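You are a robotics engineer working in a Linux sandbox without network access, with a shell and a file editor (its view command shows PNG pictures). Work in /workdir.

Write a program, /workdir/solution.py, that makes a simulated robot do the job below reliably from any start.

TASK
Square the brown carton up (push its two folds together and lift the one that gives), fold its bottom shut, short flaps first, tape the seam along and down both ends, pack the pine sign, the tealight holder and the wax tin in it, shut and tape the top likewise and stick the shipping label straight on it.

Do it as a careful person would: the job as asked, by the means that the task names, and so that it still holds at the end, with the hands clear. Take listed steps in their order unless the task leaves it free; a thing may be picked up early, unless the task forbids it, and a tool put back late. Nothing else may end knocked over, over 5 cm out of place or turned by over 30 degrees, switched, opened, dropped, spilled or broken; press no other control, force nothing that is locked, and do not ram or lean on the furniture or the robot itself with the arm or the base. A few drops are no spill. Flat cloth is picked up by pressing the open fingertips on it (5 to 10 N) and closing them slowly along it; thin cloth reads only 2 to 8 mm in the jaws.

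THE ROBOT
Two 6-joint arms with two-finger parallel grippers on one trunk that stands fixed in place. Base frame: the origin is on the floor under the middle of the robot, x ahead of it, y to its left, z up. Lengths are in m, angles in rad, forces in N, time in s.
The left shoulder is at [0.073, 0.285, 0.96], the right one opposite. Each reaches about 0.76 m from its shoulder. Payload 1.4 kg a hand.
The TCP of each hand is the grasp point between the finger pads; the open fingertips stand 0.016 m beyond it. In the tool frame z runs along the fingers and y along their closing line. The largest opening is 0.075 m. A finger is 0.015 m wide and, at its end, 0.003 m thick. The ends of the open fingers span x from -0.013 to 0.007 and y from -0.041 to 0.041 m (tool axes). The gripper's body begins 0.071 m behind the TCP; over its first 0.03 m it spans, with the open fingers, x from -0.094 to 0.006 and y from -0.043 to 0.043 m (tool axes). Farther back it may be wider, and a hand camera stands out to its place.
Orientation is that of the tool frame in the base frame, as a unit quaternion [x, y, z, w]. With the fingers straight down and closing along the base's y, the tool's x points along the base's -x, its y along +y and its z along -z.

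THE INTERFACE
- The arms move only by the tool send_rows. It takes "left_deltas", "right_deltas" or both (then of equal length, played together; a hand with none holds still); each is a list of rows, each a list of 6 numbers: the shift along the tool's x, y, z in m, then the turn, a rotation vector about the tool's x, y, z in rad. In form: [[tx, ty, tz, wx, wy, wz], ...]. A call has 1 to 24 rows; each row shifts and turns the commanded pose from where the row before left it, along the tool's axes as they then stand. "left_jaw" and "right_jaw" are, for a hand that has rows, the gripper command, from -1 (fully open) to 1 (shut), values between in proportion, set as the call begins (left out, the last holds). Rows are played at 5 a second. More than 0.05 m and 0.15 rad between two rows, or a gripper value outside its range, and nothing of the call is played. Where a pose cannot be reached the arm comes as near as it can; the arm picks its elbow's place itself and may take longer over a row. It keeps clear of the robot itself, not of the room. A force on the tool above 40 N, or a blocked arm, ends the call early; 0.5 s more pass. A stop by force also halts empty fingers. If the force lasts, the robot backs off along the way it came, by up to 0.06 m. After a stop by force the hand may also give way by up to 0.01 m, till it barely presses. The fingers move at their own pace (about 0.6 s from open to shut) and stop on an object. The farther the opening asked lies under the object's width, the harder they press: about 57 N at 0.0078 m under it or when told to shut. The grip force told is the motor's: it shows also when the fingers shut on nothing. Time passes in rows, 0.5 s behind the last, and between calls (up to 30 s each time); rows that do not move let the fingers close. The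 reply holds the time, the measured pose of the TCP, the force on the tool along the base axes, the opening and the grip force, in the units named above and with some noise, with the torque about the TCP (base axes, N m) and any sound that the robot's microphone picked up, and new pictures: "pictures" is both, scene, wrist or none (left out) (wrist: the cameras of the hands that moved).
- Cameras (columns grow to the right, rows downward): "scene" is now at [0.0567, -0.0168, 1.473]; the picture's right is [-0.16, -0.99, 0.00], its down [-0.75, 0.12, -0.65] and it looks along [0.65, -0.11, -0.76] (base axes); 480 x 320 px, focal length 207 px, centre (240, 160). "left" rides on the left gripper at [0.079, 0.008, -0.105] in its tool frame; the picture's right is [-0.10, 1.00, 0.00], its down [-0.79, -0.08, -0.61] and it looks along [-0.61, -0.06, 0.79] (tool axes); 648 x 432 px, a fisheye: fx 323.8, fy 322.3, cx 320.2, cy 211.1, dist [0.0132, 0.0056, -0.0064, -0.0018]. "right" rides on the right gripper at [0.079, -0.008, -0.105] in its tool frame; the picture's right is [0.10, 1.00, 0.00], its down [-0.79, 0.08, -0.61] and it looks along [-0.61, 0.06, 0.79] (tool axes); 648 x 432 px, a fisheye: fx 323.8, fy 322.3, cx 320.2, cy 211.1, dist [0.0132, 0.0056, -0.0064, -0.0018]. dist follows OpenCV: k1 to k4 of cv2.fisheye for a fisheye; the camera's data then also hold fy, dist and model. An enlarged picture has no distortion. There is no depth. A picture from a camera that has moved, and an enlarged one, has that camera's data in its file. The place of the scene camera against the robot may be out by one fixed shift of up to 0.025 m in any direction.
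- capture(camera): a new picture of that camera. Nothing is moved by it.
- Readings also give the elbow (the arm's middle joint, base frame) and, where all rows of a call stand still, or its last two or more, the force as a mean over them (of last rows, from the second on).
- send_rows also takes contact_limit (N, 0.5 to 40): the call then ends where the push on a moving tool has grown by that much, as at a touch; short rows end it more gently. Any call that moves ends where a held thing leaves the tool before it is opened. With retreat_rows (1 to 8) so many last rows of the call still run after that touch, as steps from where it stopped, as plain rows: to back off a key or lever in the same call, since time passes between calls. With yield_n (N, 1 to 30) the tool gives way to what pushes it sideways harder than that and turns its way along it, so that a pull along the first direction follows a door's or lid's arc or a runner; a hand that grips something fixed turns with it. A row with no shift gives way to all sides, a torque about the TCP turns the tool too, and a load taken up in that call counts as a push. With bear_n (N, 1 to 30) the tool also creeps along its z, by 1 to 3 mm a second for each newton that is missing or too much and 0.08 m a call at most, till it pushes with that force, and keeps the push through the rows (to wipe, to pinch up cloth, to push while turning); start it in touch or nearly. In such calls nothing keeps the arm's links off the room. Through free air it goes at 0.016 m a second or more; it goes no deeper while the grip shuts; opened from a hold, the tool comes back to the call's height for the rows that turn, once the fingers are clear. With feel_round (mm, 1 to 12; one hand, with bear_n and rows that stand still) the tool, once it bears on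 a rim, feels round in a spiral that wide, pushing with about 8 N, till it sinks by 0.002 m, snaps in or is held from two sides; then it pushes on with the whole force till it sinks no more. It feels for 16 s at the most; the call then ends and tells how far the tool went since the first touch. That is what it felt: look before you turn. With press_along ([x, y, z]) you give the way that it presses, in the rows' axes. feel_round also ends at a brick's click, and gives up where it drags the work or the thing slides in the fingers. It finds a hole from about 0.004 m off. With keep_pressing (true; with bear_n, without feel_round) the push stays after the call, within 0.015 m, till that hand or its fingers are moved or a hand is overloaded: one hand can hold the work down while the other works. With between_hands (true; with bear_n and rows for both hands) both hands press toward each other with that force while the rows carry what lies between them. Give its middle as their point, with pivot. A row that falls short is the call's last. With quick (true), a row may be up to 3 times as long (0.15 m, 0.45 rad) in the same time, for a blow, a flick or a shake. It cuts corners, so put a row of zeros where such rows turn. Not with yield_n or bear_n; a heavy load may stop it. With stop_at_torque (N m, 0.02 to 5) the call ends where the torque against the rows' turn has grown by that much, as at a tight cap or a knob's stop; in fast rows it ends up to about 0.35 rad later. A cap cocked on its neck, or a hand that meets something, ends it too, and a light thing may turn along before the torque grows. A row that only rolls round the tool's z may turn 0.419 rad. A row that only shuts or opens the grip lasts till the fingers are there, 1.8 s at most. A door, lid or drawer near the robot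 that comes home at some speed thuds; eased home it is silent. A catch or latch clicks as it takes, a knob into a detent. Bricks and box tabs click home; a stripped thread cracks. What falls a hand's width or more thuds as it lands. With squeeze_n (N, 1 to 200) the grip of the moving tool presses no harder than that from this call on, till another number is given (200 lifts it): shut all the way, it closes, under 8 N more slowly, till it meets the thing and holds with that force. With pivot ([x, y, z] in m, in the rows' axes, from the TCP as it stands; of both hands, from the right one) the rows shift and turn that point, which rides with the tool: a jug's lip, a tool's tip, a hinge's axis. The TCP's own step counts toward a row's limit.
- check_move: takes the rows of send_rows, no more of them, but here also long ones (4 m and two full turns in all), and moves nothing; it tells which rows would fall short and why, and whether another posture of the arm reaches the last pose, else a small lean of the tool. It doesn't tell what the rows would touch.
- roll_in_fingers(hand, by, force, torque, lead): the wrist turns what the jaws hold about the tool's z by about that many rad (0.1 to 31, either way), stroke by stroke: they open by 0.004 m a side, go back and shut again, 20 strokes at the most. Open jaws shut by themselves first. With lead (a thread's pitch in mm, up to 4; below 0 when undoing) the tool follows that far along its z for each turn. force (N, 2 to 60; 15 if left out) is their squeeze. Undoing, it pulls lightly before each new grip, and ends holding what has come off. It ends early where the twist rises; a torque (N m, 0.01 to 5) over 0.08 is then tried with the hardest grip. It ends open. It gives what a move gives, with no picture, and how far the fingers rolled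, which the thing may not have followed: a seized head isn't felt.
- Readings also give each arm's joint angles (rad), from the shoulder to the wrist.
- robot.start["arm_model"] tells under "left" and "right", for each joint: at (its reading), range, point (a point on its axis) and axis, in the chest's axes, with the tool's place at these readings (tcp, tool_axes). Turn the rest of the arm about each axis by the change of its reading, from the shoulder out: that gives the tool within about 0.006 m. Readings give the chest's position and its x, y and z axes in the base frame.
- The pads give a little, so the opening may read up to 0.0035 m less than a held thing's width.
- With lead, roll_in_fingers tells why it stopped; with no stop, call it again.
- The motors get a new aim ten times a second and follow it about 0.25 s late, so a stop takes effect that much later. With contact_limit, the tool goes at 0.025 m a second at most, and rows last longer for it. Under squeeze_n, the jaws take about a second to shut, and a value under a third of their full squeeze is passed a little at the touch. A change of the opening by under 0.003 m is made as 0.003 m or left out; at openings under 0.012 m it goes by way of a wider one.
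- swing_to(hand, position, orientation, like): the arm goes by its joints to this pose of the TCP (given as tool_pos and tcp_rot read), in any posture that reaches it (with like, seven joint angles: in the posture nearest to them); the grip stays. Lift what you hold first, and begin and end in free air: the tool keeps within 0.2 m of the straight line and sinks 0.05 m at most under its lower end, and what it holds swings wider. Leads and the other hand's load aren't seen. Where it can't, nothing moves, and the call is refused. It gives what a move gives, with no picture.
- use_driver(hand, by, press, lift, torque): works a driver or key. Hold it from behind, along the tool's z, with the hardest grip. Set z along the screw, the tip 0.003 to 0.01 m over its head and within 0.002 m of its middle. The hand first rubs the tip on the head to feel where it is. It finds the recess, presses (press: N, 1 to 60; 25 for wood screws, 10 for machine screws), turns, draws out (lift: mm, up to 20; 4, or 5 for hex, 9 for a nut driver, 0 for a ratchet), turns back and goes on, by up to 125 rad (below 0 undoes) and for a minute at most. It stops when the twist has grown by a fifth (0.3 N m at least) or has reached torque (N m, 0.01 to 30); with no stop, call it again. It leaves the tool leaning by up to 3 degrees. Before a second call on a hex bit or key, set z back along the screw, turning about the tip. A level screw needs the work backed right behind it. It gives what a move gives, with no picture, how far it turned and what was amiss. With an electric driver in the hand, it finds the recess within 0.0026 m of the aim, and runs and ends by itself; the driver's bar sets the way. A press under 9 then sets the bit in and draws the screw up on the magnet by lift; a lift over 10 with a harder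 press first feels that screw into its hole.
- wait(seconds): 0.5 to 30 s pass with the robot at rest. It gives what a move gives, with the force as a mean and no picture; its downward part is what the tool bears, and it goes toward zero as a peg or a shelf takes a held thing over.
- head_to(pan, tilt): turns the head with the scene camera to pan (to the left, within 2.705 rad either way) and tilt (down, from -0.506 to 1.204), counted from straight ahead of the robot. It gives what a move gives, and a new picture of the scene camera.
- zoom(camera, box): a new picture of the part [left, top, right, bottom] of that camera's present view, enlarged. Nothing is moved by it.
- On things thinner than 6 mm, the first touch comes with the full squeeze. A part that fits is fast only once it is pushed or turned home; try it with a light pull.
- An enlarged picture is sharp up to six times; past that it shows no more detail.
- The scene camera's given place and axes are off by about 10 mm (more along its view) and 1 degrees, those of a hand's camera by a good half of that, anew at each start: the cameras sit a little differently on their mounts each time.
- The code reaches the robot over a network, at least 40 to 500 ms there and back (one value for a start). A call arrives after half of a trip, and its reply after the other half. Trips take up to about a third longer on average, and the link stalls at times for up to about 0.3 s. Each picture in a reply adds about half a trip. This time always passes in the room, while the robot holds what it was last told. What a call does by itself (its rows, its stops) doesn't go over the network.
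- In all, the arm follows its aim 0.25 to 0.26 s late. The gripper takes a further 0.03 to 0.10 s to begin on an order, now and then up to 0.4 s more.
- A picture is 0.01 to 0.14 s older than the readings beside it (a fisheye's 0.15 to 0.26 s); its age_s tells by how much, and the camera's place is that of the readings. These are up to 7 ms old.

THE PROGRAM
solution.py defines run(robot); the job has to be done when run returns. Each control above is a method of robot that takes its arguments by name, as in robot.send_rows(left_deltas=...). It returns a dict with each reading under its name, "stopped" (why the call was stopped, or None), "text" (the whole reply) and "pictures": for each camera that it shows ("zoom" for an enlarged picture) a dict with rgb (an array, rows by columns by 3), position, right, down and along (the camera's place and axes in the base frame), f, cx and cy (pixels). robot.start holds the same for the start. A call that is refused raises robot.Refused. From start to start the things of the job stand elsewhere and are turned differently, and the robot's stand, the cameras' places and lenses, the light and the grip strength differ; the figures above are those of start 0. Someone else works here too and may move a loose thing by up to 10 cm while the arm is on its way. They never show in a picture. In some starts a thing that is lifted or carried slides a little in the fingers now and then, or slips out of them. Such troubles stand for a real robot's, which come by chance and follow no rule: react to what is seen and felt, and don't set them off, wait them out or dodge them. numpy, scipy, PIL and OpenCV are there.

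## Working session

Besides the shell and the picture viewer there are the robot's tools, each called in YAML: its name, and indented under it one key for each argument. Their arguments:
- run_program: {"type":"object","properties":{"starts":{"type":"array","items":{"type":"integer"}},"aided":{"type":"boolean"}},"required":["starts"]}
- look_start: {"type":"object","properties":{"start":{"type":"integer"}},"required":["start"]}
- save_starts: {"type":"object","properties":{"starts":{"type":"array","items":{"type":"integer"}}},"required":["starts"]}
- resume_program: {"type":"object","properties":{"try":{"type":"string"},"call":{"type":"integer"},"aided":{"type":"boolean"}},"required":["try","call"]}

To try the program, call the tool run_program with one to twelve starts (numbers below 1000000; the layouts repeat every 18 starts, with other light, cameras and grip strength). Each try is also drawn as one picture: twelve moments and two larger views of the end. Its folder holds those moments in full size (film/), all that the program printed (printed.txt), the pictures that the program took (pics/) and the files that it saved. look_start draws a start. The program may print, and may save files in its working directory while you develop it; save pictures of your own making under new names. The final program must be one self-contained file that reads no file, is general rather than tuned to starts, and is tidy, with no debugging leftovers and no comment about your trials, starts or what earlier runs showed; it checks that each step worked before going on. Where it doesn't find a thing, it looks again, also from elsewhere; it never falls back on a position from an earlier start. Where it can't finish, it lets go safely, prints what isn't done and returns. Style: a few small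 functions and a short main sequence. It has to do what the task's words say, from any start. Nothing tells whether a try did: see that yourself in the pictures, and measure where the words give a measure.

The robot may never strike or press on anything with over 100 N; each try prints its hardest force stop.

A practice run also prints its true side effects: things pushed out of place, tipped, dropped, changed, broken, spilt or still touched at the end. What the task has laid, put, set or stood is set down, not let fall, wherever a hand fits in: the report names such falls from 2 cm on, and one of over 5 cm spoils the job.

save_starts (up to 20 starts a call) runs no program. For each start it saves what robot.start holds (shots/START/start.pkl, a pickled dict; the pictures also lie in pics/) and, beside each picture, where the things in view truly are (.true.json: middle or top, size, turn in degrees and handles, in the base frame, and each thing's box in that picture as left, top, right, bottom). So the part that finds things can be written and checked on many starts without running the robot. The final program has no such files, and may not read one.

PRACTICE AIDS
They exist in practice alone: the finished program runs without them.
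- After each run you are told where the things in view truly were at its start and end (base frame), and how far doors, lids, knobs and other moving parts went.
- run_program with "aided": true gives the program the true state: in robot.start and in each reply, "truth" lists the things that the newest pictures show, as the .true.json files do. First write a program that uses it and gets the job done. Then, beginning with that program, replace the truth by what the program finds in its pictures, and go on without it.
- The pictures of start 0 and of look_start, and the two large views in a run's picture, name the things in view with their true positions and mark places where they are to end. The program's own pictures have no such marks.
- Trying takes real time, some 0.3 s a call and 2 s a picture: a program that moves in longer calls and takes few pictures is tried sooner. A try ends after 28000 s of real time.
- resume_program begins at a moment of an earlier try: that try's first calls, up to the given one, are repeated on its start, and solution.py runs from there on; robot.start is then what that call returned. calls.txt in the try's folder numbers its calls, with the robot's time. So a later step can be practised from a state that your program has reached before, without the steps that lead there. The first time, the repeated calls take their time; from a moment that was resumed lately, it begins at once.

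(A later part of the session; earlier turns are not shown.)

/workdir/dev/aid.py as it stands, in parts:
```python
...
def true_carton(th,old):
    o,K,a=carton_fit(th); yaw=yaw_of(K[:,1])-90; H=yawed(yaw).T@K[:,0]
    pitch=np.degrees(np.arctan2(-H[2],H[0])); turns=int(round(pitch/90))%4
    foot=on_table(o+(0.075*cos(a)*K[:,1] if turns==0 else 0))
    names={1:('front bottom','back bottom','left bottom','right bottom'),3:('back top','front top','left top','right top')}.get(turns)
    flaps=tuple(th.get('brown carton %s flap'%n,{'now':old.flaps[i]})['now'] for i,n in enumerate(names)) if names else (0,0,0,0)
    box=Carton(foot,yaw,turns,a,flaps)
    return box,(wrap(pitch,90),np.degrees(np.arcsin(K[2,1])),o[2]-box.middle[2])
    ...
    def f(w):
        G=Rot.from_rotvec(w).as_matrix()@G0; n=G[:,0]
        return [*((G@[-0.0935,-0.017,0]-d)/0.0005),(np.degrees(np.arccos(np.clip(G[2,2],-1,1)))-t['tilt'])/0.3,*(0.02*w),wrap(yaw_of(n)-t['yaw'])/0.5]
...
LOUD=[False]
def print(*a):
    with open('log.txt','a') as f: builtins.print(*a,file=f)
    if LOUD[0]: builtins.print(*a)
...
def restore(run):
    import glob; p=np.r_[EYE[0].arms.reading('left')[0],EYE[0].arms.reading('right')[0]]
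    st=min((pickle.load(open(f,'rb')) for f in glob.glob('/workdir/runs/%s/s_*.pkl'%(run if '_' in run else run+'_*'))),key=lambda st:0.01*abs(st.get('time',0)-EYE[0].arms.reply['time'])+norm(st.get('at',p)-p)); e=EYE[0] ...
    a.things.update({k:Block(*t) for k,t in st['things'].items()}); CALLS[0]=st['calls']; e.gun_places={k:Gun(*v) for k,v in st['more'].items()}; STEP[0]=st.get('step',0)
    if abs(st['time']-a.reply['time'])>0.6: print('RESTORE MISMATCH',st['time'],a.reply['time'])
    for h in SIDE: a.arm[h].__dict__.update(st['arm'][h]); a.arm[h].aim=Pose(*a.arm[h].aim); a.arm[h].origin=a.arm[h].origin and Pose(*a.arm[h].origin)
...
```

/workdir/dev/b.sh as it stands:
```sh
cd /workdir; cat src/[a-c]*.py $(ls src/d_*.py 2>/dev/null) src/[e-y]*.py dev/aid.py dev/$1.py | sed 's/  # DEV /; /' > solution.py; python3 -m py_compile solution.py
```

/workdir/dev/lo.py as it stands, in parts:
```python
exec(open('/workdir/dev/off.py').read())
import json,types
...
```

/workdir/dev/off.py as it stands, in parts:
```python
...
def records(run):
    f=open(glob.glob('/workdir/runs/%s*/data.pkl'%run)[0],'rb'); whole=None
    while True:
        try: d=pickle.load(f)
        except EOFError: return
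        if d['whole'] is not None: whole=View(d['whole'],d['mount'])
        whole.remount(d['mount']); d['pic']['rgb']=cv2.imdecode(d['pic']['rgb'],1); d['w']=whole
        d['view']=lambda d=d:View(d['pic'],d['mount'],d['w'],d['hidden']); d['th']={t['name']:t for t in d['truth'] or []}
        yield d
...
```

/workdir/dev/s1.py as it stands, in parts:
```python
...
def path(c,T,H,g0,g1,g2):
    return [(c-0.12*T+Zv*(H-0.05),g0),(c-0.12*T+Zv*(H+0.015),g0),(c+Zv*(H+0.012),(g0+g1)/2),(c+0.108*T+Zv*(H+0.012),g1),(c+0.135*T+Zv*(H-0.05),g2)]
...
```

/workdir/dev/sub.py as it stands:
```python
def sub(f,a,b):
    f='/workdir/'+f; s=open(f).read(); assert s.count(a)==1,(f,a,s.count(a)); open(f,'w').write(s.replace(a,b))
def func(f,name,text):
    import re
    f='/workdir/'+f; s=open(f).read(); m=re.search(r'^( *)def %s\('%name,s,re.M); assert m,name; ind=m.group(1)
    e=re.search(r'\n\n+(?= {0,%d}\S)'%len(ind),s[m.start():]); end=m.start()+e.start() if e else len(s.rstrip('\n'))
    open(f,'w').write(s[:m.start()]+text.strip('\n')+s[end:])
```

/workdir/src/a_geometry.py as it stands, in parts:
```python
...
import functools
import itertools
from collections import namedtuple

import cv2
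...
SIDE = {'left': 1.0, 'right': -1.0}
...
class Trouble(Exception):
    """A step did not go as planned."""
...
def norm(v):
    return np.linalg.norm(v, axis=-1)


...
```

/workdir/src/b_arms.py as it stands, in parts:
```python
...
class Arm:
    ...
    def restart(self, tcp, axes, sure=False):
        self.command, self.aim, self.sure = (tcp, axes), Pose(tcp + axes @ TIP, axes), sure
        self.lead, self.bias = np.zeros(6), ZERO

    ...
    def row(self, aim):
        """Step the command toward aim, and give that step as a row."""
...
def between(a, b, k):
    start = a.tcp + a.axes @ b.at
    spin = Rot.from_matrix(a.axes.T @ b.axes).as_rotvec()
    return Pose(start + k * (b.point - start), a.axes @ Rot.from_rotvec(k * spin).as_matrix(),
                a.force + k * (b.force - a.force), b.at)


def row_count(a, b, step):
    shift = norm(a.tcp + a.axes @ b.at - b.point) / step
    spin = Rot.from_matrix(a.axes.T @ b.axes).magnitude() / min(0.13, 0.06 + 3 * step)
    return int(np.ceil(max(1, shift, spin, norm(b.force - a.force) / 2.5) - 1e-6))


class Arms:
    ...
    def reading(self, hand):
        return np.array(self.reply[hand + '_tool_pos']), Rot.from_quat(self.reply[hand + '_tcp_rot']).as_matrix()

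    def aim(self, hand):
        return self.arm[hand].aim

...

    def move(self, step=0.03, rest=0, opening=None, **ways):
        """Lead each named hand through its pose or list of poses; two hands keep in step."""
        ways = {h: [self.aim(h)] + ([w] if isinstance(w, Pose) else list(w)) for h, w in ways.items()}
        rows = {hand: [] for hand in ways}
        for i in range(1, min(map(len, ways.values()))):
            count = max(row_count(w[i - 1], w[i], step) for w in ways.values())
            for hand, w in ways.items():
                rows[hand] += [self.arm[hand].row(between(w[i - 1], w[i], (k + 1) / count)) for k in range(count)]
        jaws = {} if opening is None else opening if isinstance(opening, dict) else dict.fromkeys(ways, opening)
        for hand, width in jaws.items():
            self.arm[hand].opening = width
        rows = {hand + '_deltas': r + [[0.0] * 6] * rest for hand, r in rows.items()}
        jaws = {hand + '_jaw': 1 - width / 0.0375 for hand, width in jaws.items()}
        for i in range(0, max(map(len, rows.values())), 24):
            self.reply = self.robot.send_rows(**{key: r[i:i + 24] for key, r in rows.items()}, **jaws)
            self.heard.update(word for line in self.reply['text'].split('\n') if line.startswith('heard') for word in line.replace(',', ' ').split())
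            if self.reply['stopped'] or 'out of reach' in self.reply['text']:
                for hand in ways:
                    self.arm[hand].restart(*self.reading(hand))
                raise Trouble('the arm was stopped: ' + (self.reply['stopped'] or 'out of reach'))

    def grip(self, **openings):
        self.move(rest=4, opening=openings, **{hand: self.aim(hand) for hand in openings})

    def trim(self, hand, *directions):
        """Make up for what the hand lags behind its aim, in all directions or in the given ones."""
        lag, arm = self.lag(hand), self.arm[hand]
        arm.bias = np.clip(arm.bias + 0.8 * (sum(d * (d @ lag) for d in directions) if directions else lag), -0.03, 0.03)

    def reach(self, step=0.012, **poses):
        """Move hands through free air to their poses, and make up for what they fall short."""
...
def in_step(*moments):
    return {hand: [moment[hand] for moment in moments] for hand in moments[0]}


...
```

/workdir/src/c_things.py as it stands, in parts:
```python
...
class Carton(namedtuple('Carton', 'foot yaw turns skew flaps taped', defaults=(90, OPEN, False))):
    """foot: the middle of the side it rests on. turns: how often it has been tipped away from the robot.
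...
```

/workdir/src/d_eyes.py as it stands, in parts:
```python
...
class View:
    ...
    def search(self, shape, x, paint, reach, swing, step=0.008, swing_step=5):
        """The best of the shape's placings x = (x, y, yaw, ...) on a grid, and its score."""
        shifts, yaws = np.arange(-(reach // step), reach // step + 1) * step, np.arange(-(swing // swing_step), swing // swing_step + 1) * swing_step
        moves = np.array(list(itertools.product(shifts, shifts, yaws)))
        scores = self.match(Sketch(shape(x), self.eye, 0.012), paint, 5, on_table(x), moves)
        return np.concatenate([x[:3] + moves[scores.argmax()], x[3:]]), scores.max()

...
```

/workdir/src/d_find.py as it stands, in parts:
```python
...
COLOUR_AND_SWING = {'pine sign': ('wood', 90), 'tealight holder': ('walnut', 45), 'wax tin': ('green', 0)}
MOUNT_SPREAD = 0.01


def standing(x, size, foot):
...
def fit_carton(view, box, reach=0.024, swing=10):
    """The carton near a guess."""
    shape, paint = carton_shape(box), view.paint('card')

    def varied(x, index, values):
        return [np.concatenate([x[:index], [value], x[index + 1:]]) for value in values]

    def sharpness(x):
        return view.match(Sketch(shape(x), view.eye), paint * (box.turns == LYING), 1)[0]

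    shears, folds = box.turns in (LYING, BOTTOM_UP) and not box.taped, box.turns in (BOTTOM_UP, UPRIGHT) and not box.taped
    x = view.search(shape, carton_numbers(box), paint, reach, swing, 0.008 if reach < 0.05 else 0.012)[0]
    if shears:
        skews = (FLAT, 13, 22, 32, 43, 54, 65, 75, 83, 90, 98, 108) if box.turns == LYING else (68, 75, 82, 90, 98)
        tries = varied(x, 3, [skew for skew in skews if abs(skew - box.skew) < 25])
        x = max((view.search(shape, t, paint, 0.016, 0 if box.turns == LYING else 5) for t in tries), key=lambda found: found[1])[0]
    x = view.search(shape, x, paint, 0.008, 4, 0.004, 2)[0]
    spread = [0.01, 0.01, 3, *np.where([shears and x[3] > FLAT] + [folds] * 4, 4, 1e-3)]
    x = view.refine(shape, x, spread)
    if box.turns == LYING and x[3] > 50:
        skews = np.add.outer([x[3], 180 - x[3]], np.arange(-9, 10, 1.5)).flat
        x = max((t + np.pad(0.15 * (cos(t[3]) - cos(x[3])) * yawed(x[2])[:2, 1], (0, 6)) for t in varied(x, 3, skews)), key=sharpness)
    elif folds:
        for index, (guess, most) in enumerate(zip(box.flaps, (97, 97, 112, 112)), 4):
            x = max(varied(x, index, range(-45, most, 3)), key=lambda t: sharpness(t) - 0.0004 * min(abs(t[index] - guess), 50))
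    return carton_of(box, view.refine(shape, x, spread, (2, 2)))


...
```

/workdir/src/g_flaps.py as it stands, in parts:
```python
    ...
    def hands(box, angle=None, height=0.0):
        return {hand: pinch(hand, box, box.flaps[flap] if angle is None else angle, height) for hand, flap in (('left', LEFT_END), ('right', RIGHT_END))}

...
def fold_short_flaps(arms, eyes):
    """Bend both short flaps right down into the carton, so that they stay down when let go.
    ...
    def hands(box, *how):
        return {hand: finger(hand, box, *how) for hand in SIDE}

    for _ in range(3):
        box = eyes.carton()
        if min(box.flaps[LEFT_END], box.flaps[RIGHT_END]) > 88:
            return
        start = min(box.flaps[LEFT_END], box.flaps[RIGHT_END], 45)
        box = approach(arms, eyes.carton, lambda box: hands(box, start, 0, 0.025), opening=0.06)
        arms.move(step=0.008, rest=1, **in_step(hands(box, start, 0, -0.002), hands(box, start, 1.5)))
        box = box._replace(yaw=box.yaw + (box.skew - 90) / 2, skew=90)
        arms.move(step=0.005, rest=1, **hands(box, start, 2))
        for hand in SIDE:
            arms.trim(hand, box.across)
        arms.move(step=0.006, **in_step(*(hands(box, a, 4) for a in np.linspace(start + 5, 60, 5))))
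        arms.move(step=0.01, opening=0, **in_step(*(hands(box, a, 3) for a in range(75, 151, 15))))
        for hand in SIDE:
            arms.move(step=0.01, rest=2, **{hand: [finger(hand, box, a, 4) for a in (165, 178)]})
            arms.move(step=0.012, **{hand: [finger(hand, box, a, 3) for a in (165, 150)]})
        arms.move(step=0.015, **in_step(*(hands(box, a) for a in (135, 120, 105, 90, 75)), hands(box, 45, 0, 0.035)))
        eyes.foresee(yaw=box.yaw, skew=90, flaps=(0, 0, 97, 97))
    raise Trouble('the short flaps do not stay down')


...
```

View /workdir/pics/a.png

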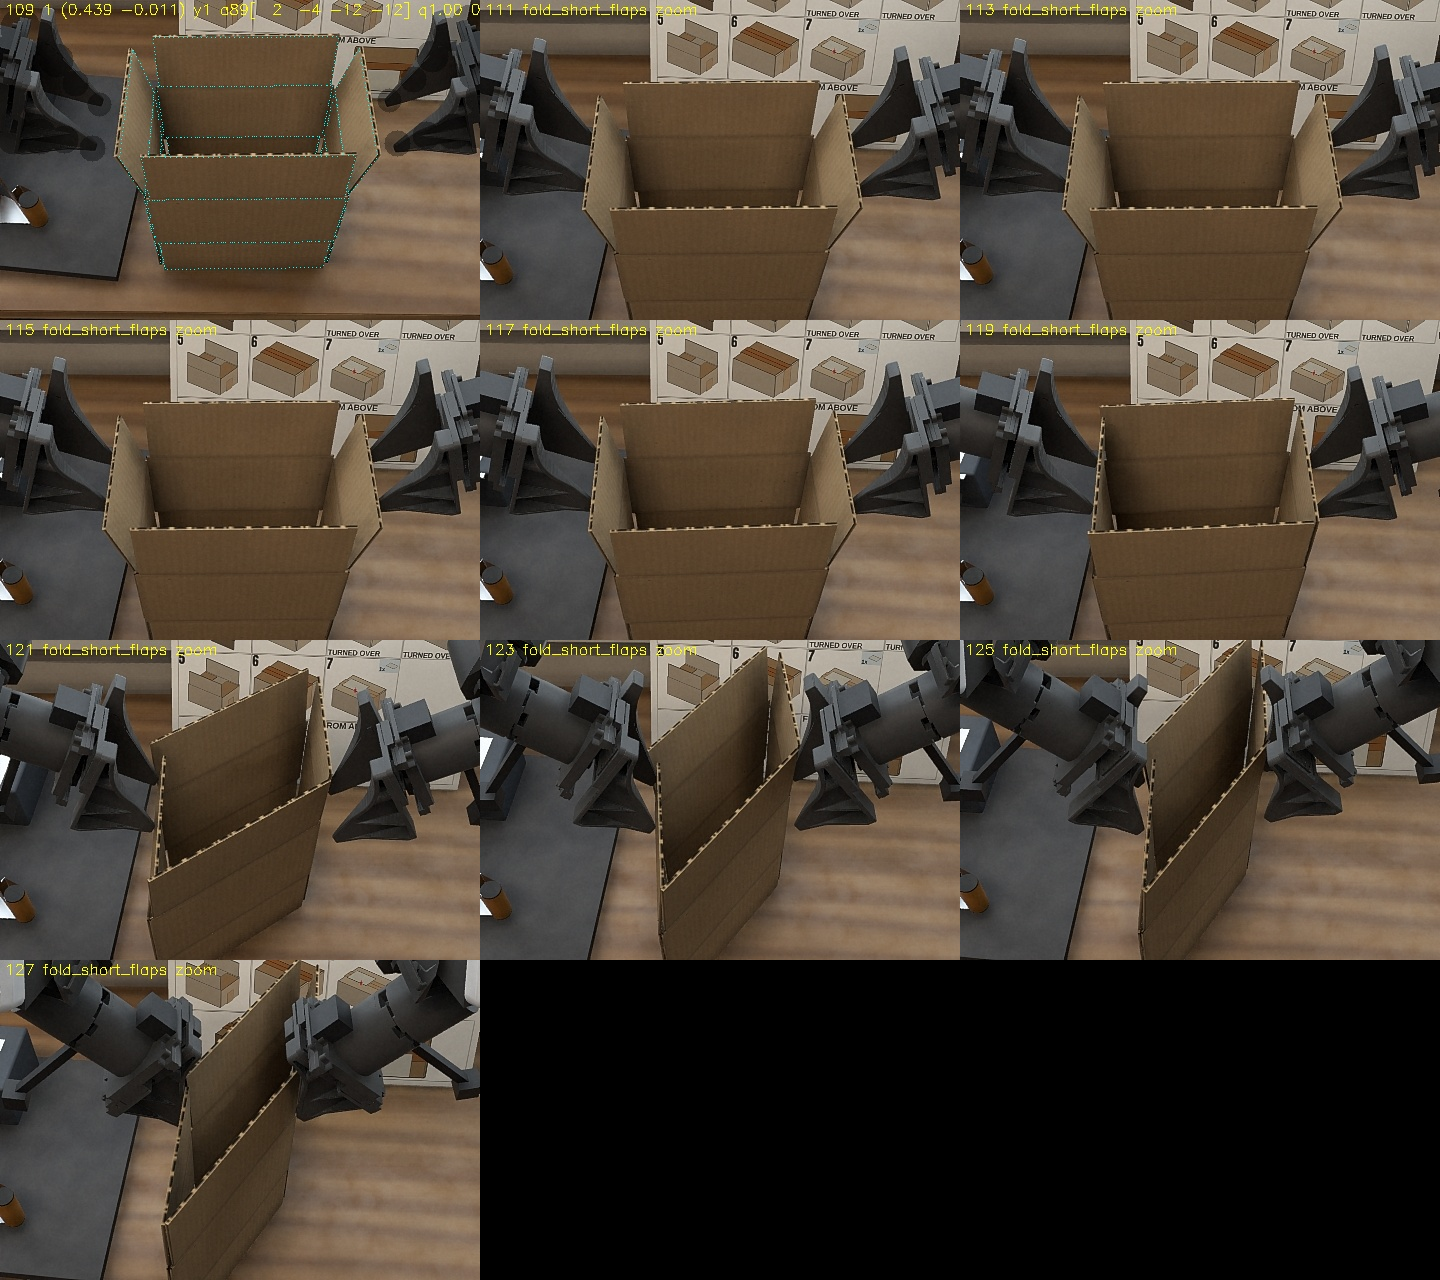

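```bash
cd /workdir; python3 - <<'E'
exec(open('/workdir/dev/sub.py').read())
sub('src/g_flaps.py',"""        arms.move(step=0.008, rest=1, **in_step(hands(box, start, 0, -0.002), hands(box, start, 1.5)))
        box = box._replace(yaw=box.yaw + (box.skew - 90) / 2, skew=90)
        arms.move(step=0.005, rest=1, **hands(box, start, 2))
        for hand in SIDE:
            arms.trim(hand, box.across)
        arms.move(step=0.006, **in_step(*(hands(box, a, 4) for a in np.linspace(start + 5, 60, 5))))
""","""        arms.reach(**hands(box, start, 0, 0.004))
        box = box._replace(yaw=box.yaw + (box.skew - 90) / 2, skew=90)
        arms.move(step=0.03, **in_step(*(hands(box, a, force) for a, force in zip(np.linspace(start + 15, 65, 3), (2.5, 5, 4)))))
""")
E
cat > dev/m3.py <<'E'
TRACE={'fold_short_flaps'}; SHOW='zoom'; SPLIT=0; LOCAL=True
def main(arms,eyes):
    restore('136'); LOUD[0]=True
    fold_short_flaps(arms,eyes)
E
sh dev/b.sh m3
```

```text
(no output)
```

resume_program:
  try: "136_start4"
  call: 104
  aided: true

```text
start 4: the program ran to its end; ended at 267 s after 23 calls; force stops 0; side effects: none; picture: runs/140_start4/film.png
truly, at the start (base frame, m): pine sign middle [0.517, -0.491, 0.764], turned -33.0 degrees; brown carton inside top [0.453, -0.12, 0.818], turned -94.0 degrees; tealight holder middle [0.49, -0.618, 0.775], turned -39.0 degrees; wax tin middle [0.409, -0.562, 0.769], turned -35.0 degrees; shipping label middle [0.588, 0.34, 0.83], turned -95.0 degrees; brown carton left bottom flap middle [0.415, -0.087, 0.748], turned to 0.0 degrees (shut 90.0, open 0.0); brown carton front bottom flap middle [0.409, -0.117, 0.742], turned to 0.0 degrees (shut 90.0, open 0.0); brown carton left wall middle [0.499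, -0.093, 0.748], turned to 2.0 degrees (shut 90.0, open 0.0); brown carton back bottom flap middle [0.399, -0.266, 0.751], turned to 0.0 degrees (shut 90.0, open 0.0); red work board middle [0.477, -0.548, 0.747], turned -35.0 degrees; brown carton right bottom flap middle [0.4, -0.297, 0.744], turned to -0.0 degrees (shut 90.0, open 0.0); brown carton left top flap middle [0.584, -0.099, 0.748], turned to 0.0 degrees (shut 90.0, open 0.0); brown carton back wall middle [0.487, -0.272, 0.751], turned to 178.0 degrees (shut 90.0, open 0.0); red tape gun middle [0.504, 0.207, 0.784], turned -5.0 degrees; black work board middle [0.516, 0.274, 0.747], turned -95.0 degrees
truly, at the end (base frame, m): brown carton middle [0.374, -0.006, 0.866], turned -91.0 degrees; pine sign middle [0.517, -0.491, 0.764], turned -33.0 degrees; brown carton inside top [0.451, -0.008, 0.911], turned -91.0 degrees; tealight holder middle [0.49, -0.618, 0.775], turned -39.0 degrees; shipping label middle [0.588, 0.34, 0.83], turned -95.0 degrees; brown carton right bottom flap middle [0.451, -0.08, 0.909], turned to 96.5 degrees (shut 90.0, open 0.0); brown carton left bottom flap middle [0.451, 0.058, 0.91], turned to 94.3 degrees (shut 90.0, open 0.0); brown carton right wall middle [0.449, -0.118, 0.866], turned to 87.4 degrees (shut 90.0, open 0.0); brown carton front bottom flap middle [0.373, -0.006, 0.955], turned to -1.4 degrees (shut 90.0, open 0.0); brown carton left wall middle [0.454, 0.096, 0.866], turned to 87.4 degrees (shut 90.0, open 0.0); brown carton back bottom flap middle [0.531, -0.016, 0.955], turned to -5.5 degrees (shut 90.0, open 0.0); brown carton back wall middle [0.528, -0.016, 0.866], turned to 92.6 degrees (shut 90.0, open 0.0); brown carton right top flap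 middle [0.448, -0.118, 0.782], turned to 0.0 degrees (shut 90.0, open 0.0); brown carton left top flap middle [0.454, 0.096, 0.782], turned to -0.0 degrees (shut 90.0, open 0.0); brown carton front top flap middle [0.375, -0.006, 0.778], turned to 1.0 degrees (shut 90.0, open 0.0); brown carton back top flap middle [0.527, -0.016, 0.778], turned to 0.9 degrees (shut 90.0, open 0.0)
truly, parts that move: brown carton left bottom flap turns from 90 (shut) to 0 (open) degrees: 0 at the start, -15 to 154.6 on the way, 94.3 at the end; brown carton front bottom flap turns from 90 (shut) to 0 (open) degrees: 0 at the start, -1.5 to 0.8 on the way, -1.4 at the end; brown carton left wall turns from 90 (shut) to 0 (open) degrees: 2 at the start, 2 to 89.1 on the way, 87.4 at the end; brown carton back bottom flap turns from 90 (shut) to 0 (open) degrees: 0 at the start, -5.5 to 0 on the way, -5.5 at the end; brown carton right bottom flap turns from 90 (shut) to 0 (open) degrees: -0 at the start, -14.1 to 172 on the way, 96.5 at the end; brown carton left top flap turns from 90 (shut) to 0 (open) degrees: 0 at the start, 0 to 0 on the way, -0 at the end; brown carton back wall turns from 90 (shut) to 0 (open) degrees: 178 at the start, 90.9 to 178 on the way, 92.6 at the end; brown carton right wall turns from 90 (shut) to 0 (open) degrees: 89.1 at the start, 84.7 to 89.1 on the way, 87.4 at the end
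 228 #104 > fold_short_flaps
 228 #105 BOX 1 (0.439 -0.011) y1 a89[  2 -10 -18 -12]
 228 #106 BOX 1 (0.439 -0.011) y1 a89[  2  -5 -18 -12]
 238 #109 BOX 1 (0.439 -0.011) y1 a89[  2  -4 -12 -12]
 243 #113  .fold_ L(-1 -11 -3) R(-1 12 -2) T 1 (0.439 -0.004) y3 a87[-1 -5 57 52] in (-75 62 4)(70 -72 -3) (-74 -77 -1)(70 72 3)
 247 #115  .fold_ L(-9 1 -21) R(-9 -7 -17) T 1 (0.448 -0.002) y2 a88[ -2  -6 122 134] in (-29 72 2)(89 -46 1) (-26 -85 -3)(88 48 5)
 250 #117  .fold_ L(-7 3 -20) T 1 (0.448 -0.002) y2 a88[ -2  -6 155 138] in (-22 92 0)(100 -6 2)
 252 #119  .fold_ L(2 -6 3) T 1 (0.450 -0.002) y2 a88[ -2  -6 151 139] in (-6 81 -11)(91 -40 -4)
 255 #121  .fold_ R(-6 -1 -10) T 1 (0.451 -0.010) y0 a85[ -1  -6 151 172] in (-12 -104 -4)(100 6 2)
 258 #123  .fold_ R(-4 3 0) T 1 (0.451 -0.010) y0 a85[ -1  -6 151 154] in (-8 -87 -6)(91 42 0)
 262 #125  .fold_ L(-7 0 -4) R(1 -1 4) T 1 (0.451 -0.011) y-1 a87[-1 -6 94 96] in (-116 94 -8)(59 -80 3) (-108 -93 -9)(59 80 -4)
 262 #126 BOX 1 (0.455 -0.013) y-1 a88[-1 -4 94 95]
```

```bash
cd /workdir; python3 - <<'E'
exec(open('/workdir/dev/sub.py').read())
func('src/b_arms.py','move','''    def move(self, step=0.03, rest=0, opening=None, **ways):
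        """Lead each named hand through its pose or list of poses; two hands keep in step."""
        ways, aims = {h: [self.aim(h)] + ([w] if isinstance(w, Pose) else list(w)) for h, w in ways.items()}, []
        for i in range(1, min(map(len, ways.values()))):
            count = max(row_count(w[i - 1], w[i], step) for w in ways.values())
            aims += [{hand: between(w[i - 1], w[i], (k + 1) / count) for hand, w in ways.items()} for k in range(count)]
        aims += aims[-1:] * rest
        jaws = {} if opening is None else opening if isinstance(opening, dict) else dict.fromkeys(ways, opening)
        for hand, width in jaws.items():
            self.arm[hand].opening = width
        while aims:
            aims = aims[self.play(aims[:24], jaws):]

    def play(self, aims, jaws):
        """Send one row for each of the aims, and tell how many were played. That open fingers lose touch is no trouble."""
        arms = [self.arm[hand] for hand in aims[0]]
        self.reply = self.robot.send_rows(**{arm.name + '_deltas': [arm.row(aim[arm.name]) for aim in aims] for arm in arms},
                                          **{hand + '_jaw': 1 - width / 0.0375 for hand, width in jaws.items()})
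        self.heard.update(re.findall(r'\\w+', ' '.join(re.findall(r'^heard.*', self.reply['text'], re.M))))
        if not self.reply['stopped'] and 'out of reach' not in self.reply['text']:
            return len(aims)
        lost = re.search(r'row (\\d+) \\((\\w+) hand\\): the held thing left', self.reply['stopped'] or '')
        if lost and lost[2] in SIDE and self.arm[lost[2]].opening > 0:
            for arm in arms:
                arm.command, arm.aim = self.reading(arm.name), aims[:int(lost[1])][-1][arm.name]
            return int(lost[1])
        for arm in arms:
            arm.restart(*self.reading(arm.name))
        raise Trouble('the arm was stopped: ' + (self.reply['stopped'] or 'out of reach'))
''')
sub('src/a_geometry.py','import itertools\n','import itertools\nimport re\n')
sub('src/d_find.py',"0.0004 * min(abs(t[index] - guess), 50)","PRIOR[0] * min(abs(t[index] - guess), PRIOR[1])")
sub('src/d_find.py',"MOUNT_SPREAD = 0.01\n","MOUNT_SPREAD = 0.01\nPRIOR = [0.0004, 50]\n")
E
cat > dev/v1.py <<'E'
exec(open('/workdir/dev/off.py').read())
import os
rs=[]
for d in sorted(glob.glob('/workdir/runs/1[12][0-9]_*')+glob.glob('/workdir/runs/13[36]_*')):
    if not os.path.exists(d+'/data.pkl'): continue
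    try:
        seen=set()
        for r in records(os.path.basename(d)+'/../'+os.path.basename(d)):
            if r['tag']!='carton' or r['box'] is None: continue
            b=Carton(*r['box'])
            if b.turns%2==0 or b.taped or sum('wall' in n or 'flap' in n for n in r['th'])<5: continue
            t,off=true_carton(r['th'],b)
            key=tuple(np.round(r['pose']['left'][0],2))+tuple(np.round(r['pose']['right'][0],2))
            if t.turns!=b.turns or max(abs(off[0]),abs(off[1]))>3 or key in seen or norm(t.foot-b.foot)>0.03: continue
            seen.add(key); rs.append((os.path.basename(d),r,t))
    except Exception as e: print(d,repr(e)[:80])
print(len(rs)); rng=np.random.default_rng(0); rs=[rs[i] for i in rng.permutation(len(rs))[:60]]
out={}
for name,r,t in rs:
    v=r['view'](); n=rng.normal(size=4)*5; w=np.array(n); w[rng.integers(4)]+=rng.choice([-35,35])
    for p in ((0.0004,50),(0.001,25),(0.0016,20)):
        PRIOR[:]=p
        for kind,nn in (('near',n),('wrong',w)):
            g=t._replace(flaps=tuple(np.clip(np.add(t.flaps,nn),-40,97))); f=fit_carton(v,g); out.setdefault((p,kind),[]).append(np.abs(np.subtract(f.flaps,t.flaps)).max())
for k,e in out.items(): e=np.array(e); print(k,'med %.1f >10: %d >20: %d'%(np.median(e),(e>10).sum(),(e>20).sum()))
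E
timeout 560 python3 dev/v1.py
```

```text
63
((0.0004, 50), 'near') med 4.3 >10: 9 >20: 4
((0.0004, 50), 'wrong') med 4.3 >10: 13 >20: 9
((0.001, 25), 'near') med 3.6 >10: 6 >20: 3
((0.001, 25), 'wrong') med 4.3 >10: 14 >20: 13
((0.0016, 20), 'near') med 3.6 >10: 4 >20: 3
((0.0016, 20), 'wrong') med 4.3 >10: 15 >20: 14
```

```bash
cd /workdir; cat dev/lo.py
```

```text
exec(open('/workdir/dev/off.py').read())
import json,types
def layout(i):
    st=pickle.load(open(f'/workdir/shots/{i}/start.pkl','rb')); arms=Arms(types.SimpleNamespace(start=st)); e=Eyes(None,arms)
    try:
        d=pickle.load(open(f'/workdir/dev/lay{i}.pkl','rb'))
    except FileNotFoundError:
        th={}
        for c in ('scene','left','right'):
            for t in json.load(open(f'/workdir/shots/{i}/pics/000_{c}.true.json'))['things']: th.setdefault(t['name'],t)
        v=View(st['pictures']['scene'],np.zeros(6),None,e.hidden()); t=th['brown carton inside']; yaw=t['yaw']+90; c=on_table(np.array(t['top'])+0.045*yawed(yaw)[:,0]); box=Carton(c,yaw,0,2)
        T=arms.things
        def seen(name,size,col,near,swing,add):
            if name in th: return {'centre':th[name]['centre'],'yaw':th[name]['yaw']}
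            x=fit(v,slab(size,TABLE),col,[*v.peak(col,BOARD,0.22,near,(0.28,0.32))[:2],0],0.08,swing); print('(seen',name,x.round(2),')'); return {'centre':x,'yaw':x[2]-add}
        b=seen('black work board',BLACK_BOARD,'black',(0.5,0.38),30,90); r=seen('red work board',RED_BOARD,'maroon',(0.45,-0.4),90,0)
        T['black board']=board=standing([*b['centre'][:2],b['yaw']+90],BLACK_BOARD,TABLE); T['red board']=standing([*r['centre'][:2],r['yaw']],RED_BOARD,TABLE)
        T['feeder']=Block(board.middle + board.axes @ [0.083, 0.072, 0.045], board.axes, np.array([0.069, 0.06, 0.0375]))
        T['leaflet']=leaflet(fit(v, leaflet_shape, 'grey', [box.middle[0] + 0.2, box.middle[1], 0], 0.13, 5))
        stand=gun_stand(arms); T['gun']=stand.block()
        d=dict(things={k:tuple(t) for k,t in T.items()},edge=table_edge(v,box.middle),box=tuple(box),stand=tuple(stand),th=th); pickle.dump(d,open(f'/workdir/dev/lay{i}.pkl','wb'))
    arms.things.update({k:Block(*t) for k,t in d['things'].items()}); e.table_edge=d['edge']; e.box=Carton(*d['box']); e.site=choose_site(arms,e.box); e.stand=Gun(*d['stand']); e.th=d['th']
    return arms,e
def why(arms,hand,poses,ignore=('carton',),opening=0):
    q,m=joints(hand,poses); b=balls(hand,q,opening,arms.arm[hand].held); lim=np.minimum(q-LOW,HIGH-q).min(0)
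    out={'J%d'%(lim.argmin()+1):lim.min()/6,'reach':m.min()/6+1e-6,'table':(b[...,2]-TABLE-b[...,3]).min(),'plate':(PLATE.gap(b[...,:3])-b[...,3]).min(),'self':apart(b[...,:2,:],b[...,11:,:]).min()}
    out.update({n:(t.gap(b[...,:3])-b[...,3]).min() for n,t in arms.things.items() if n not in ignore}); k=min(out,key=out.get); return '%s %.0f'%(k[:5],1000*out[k])
```

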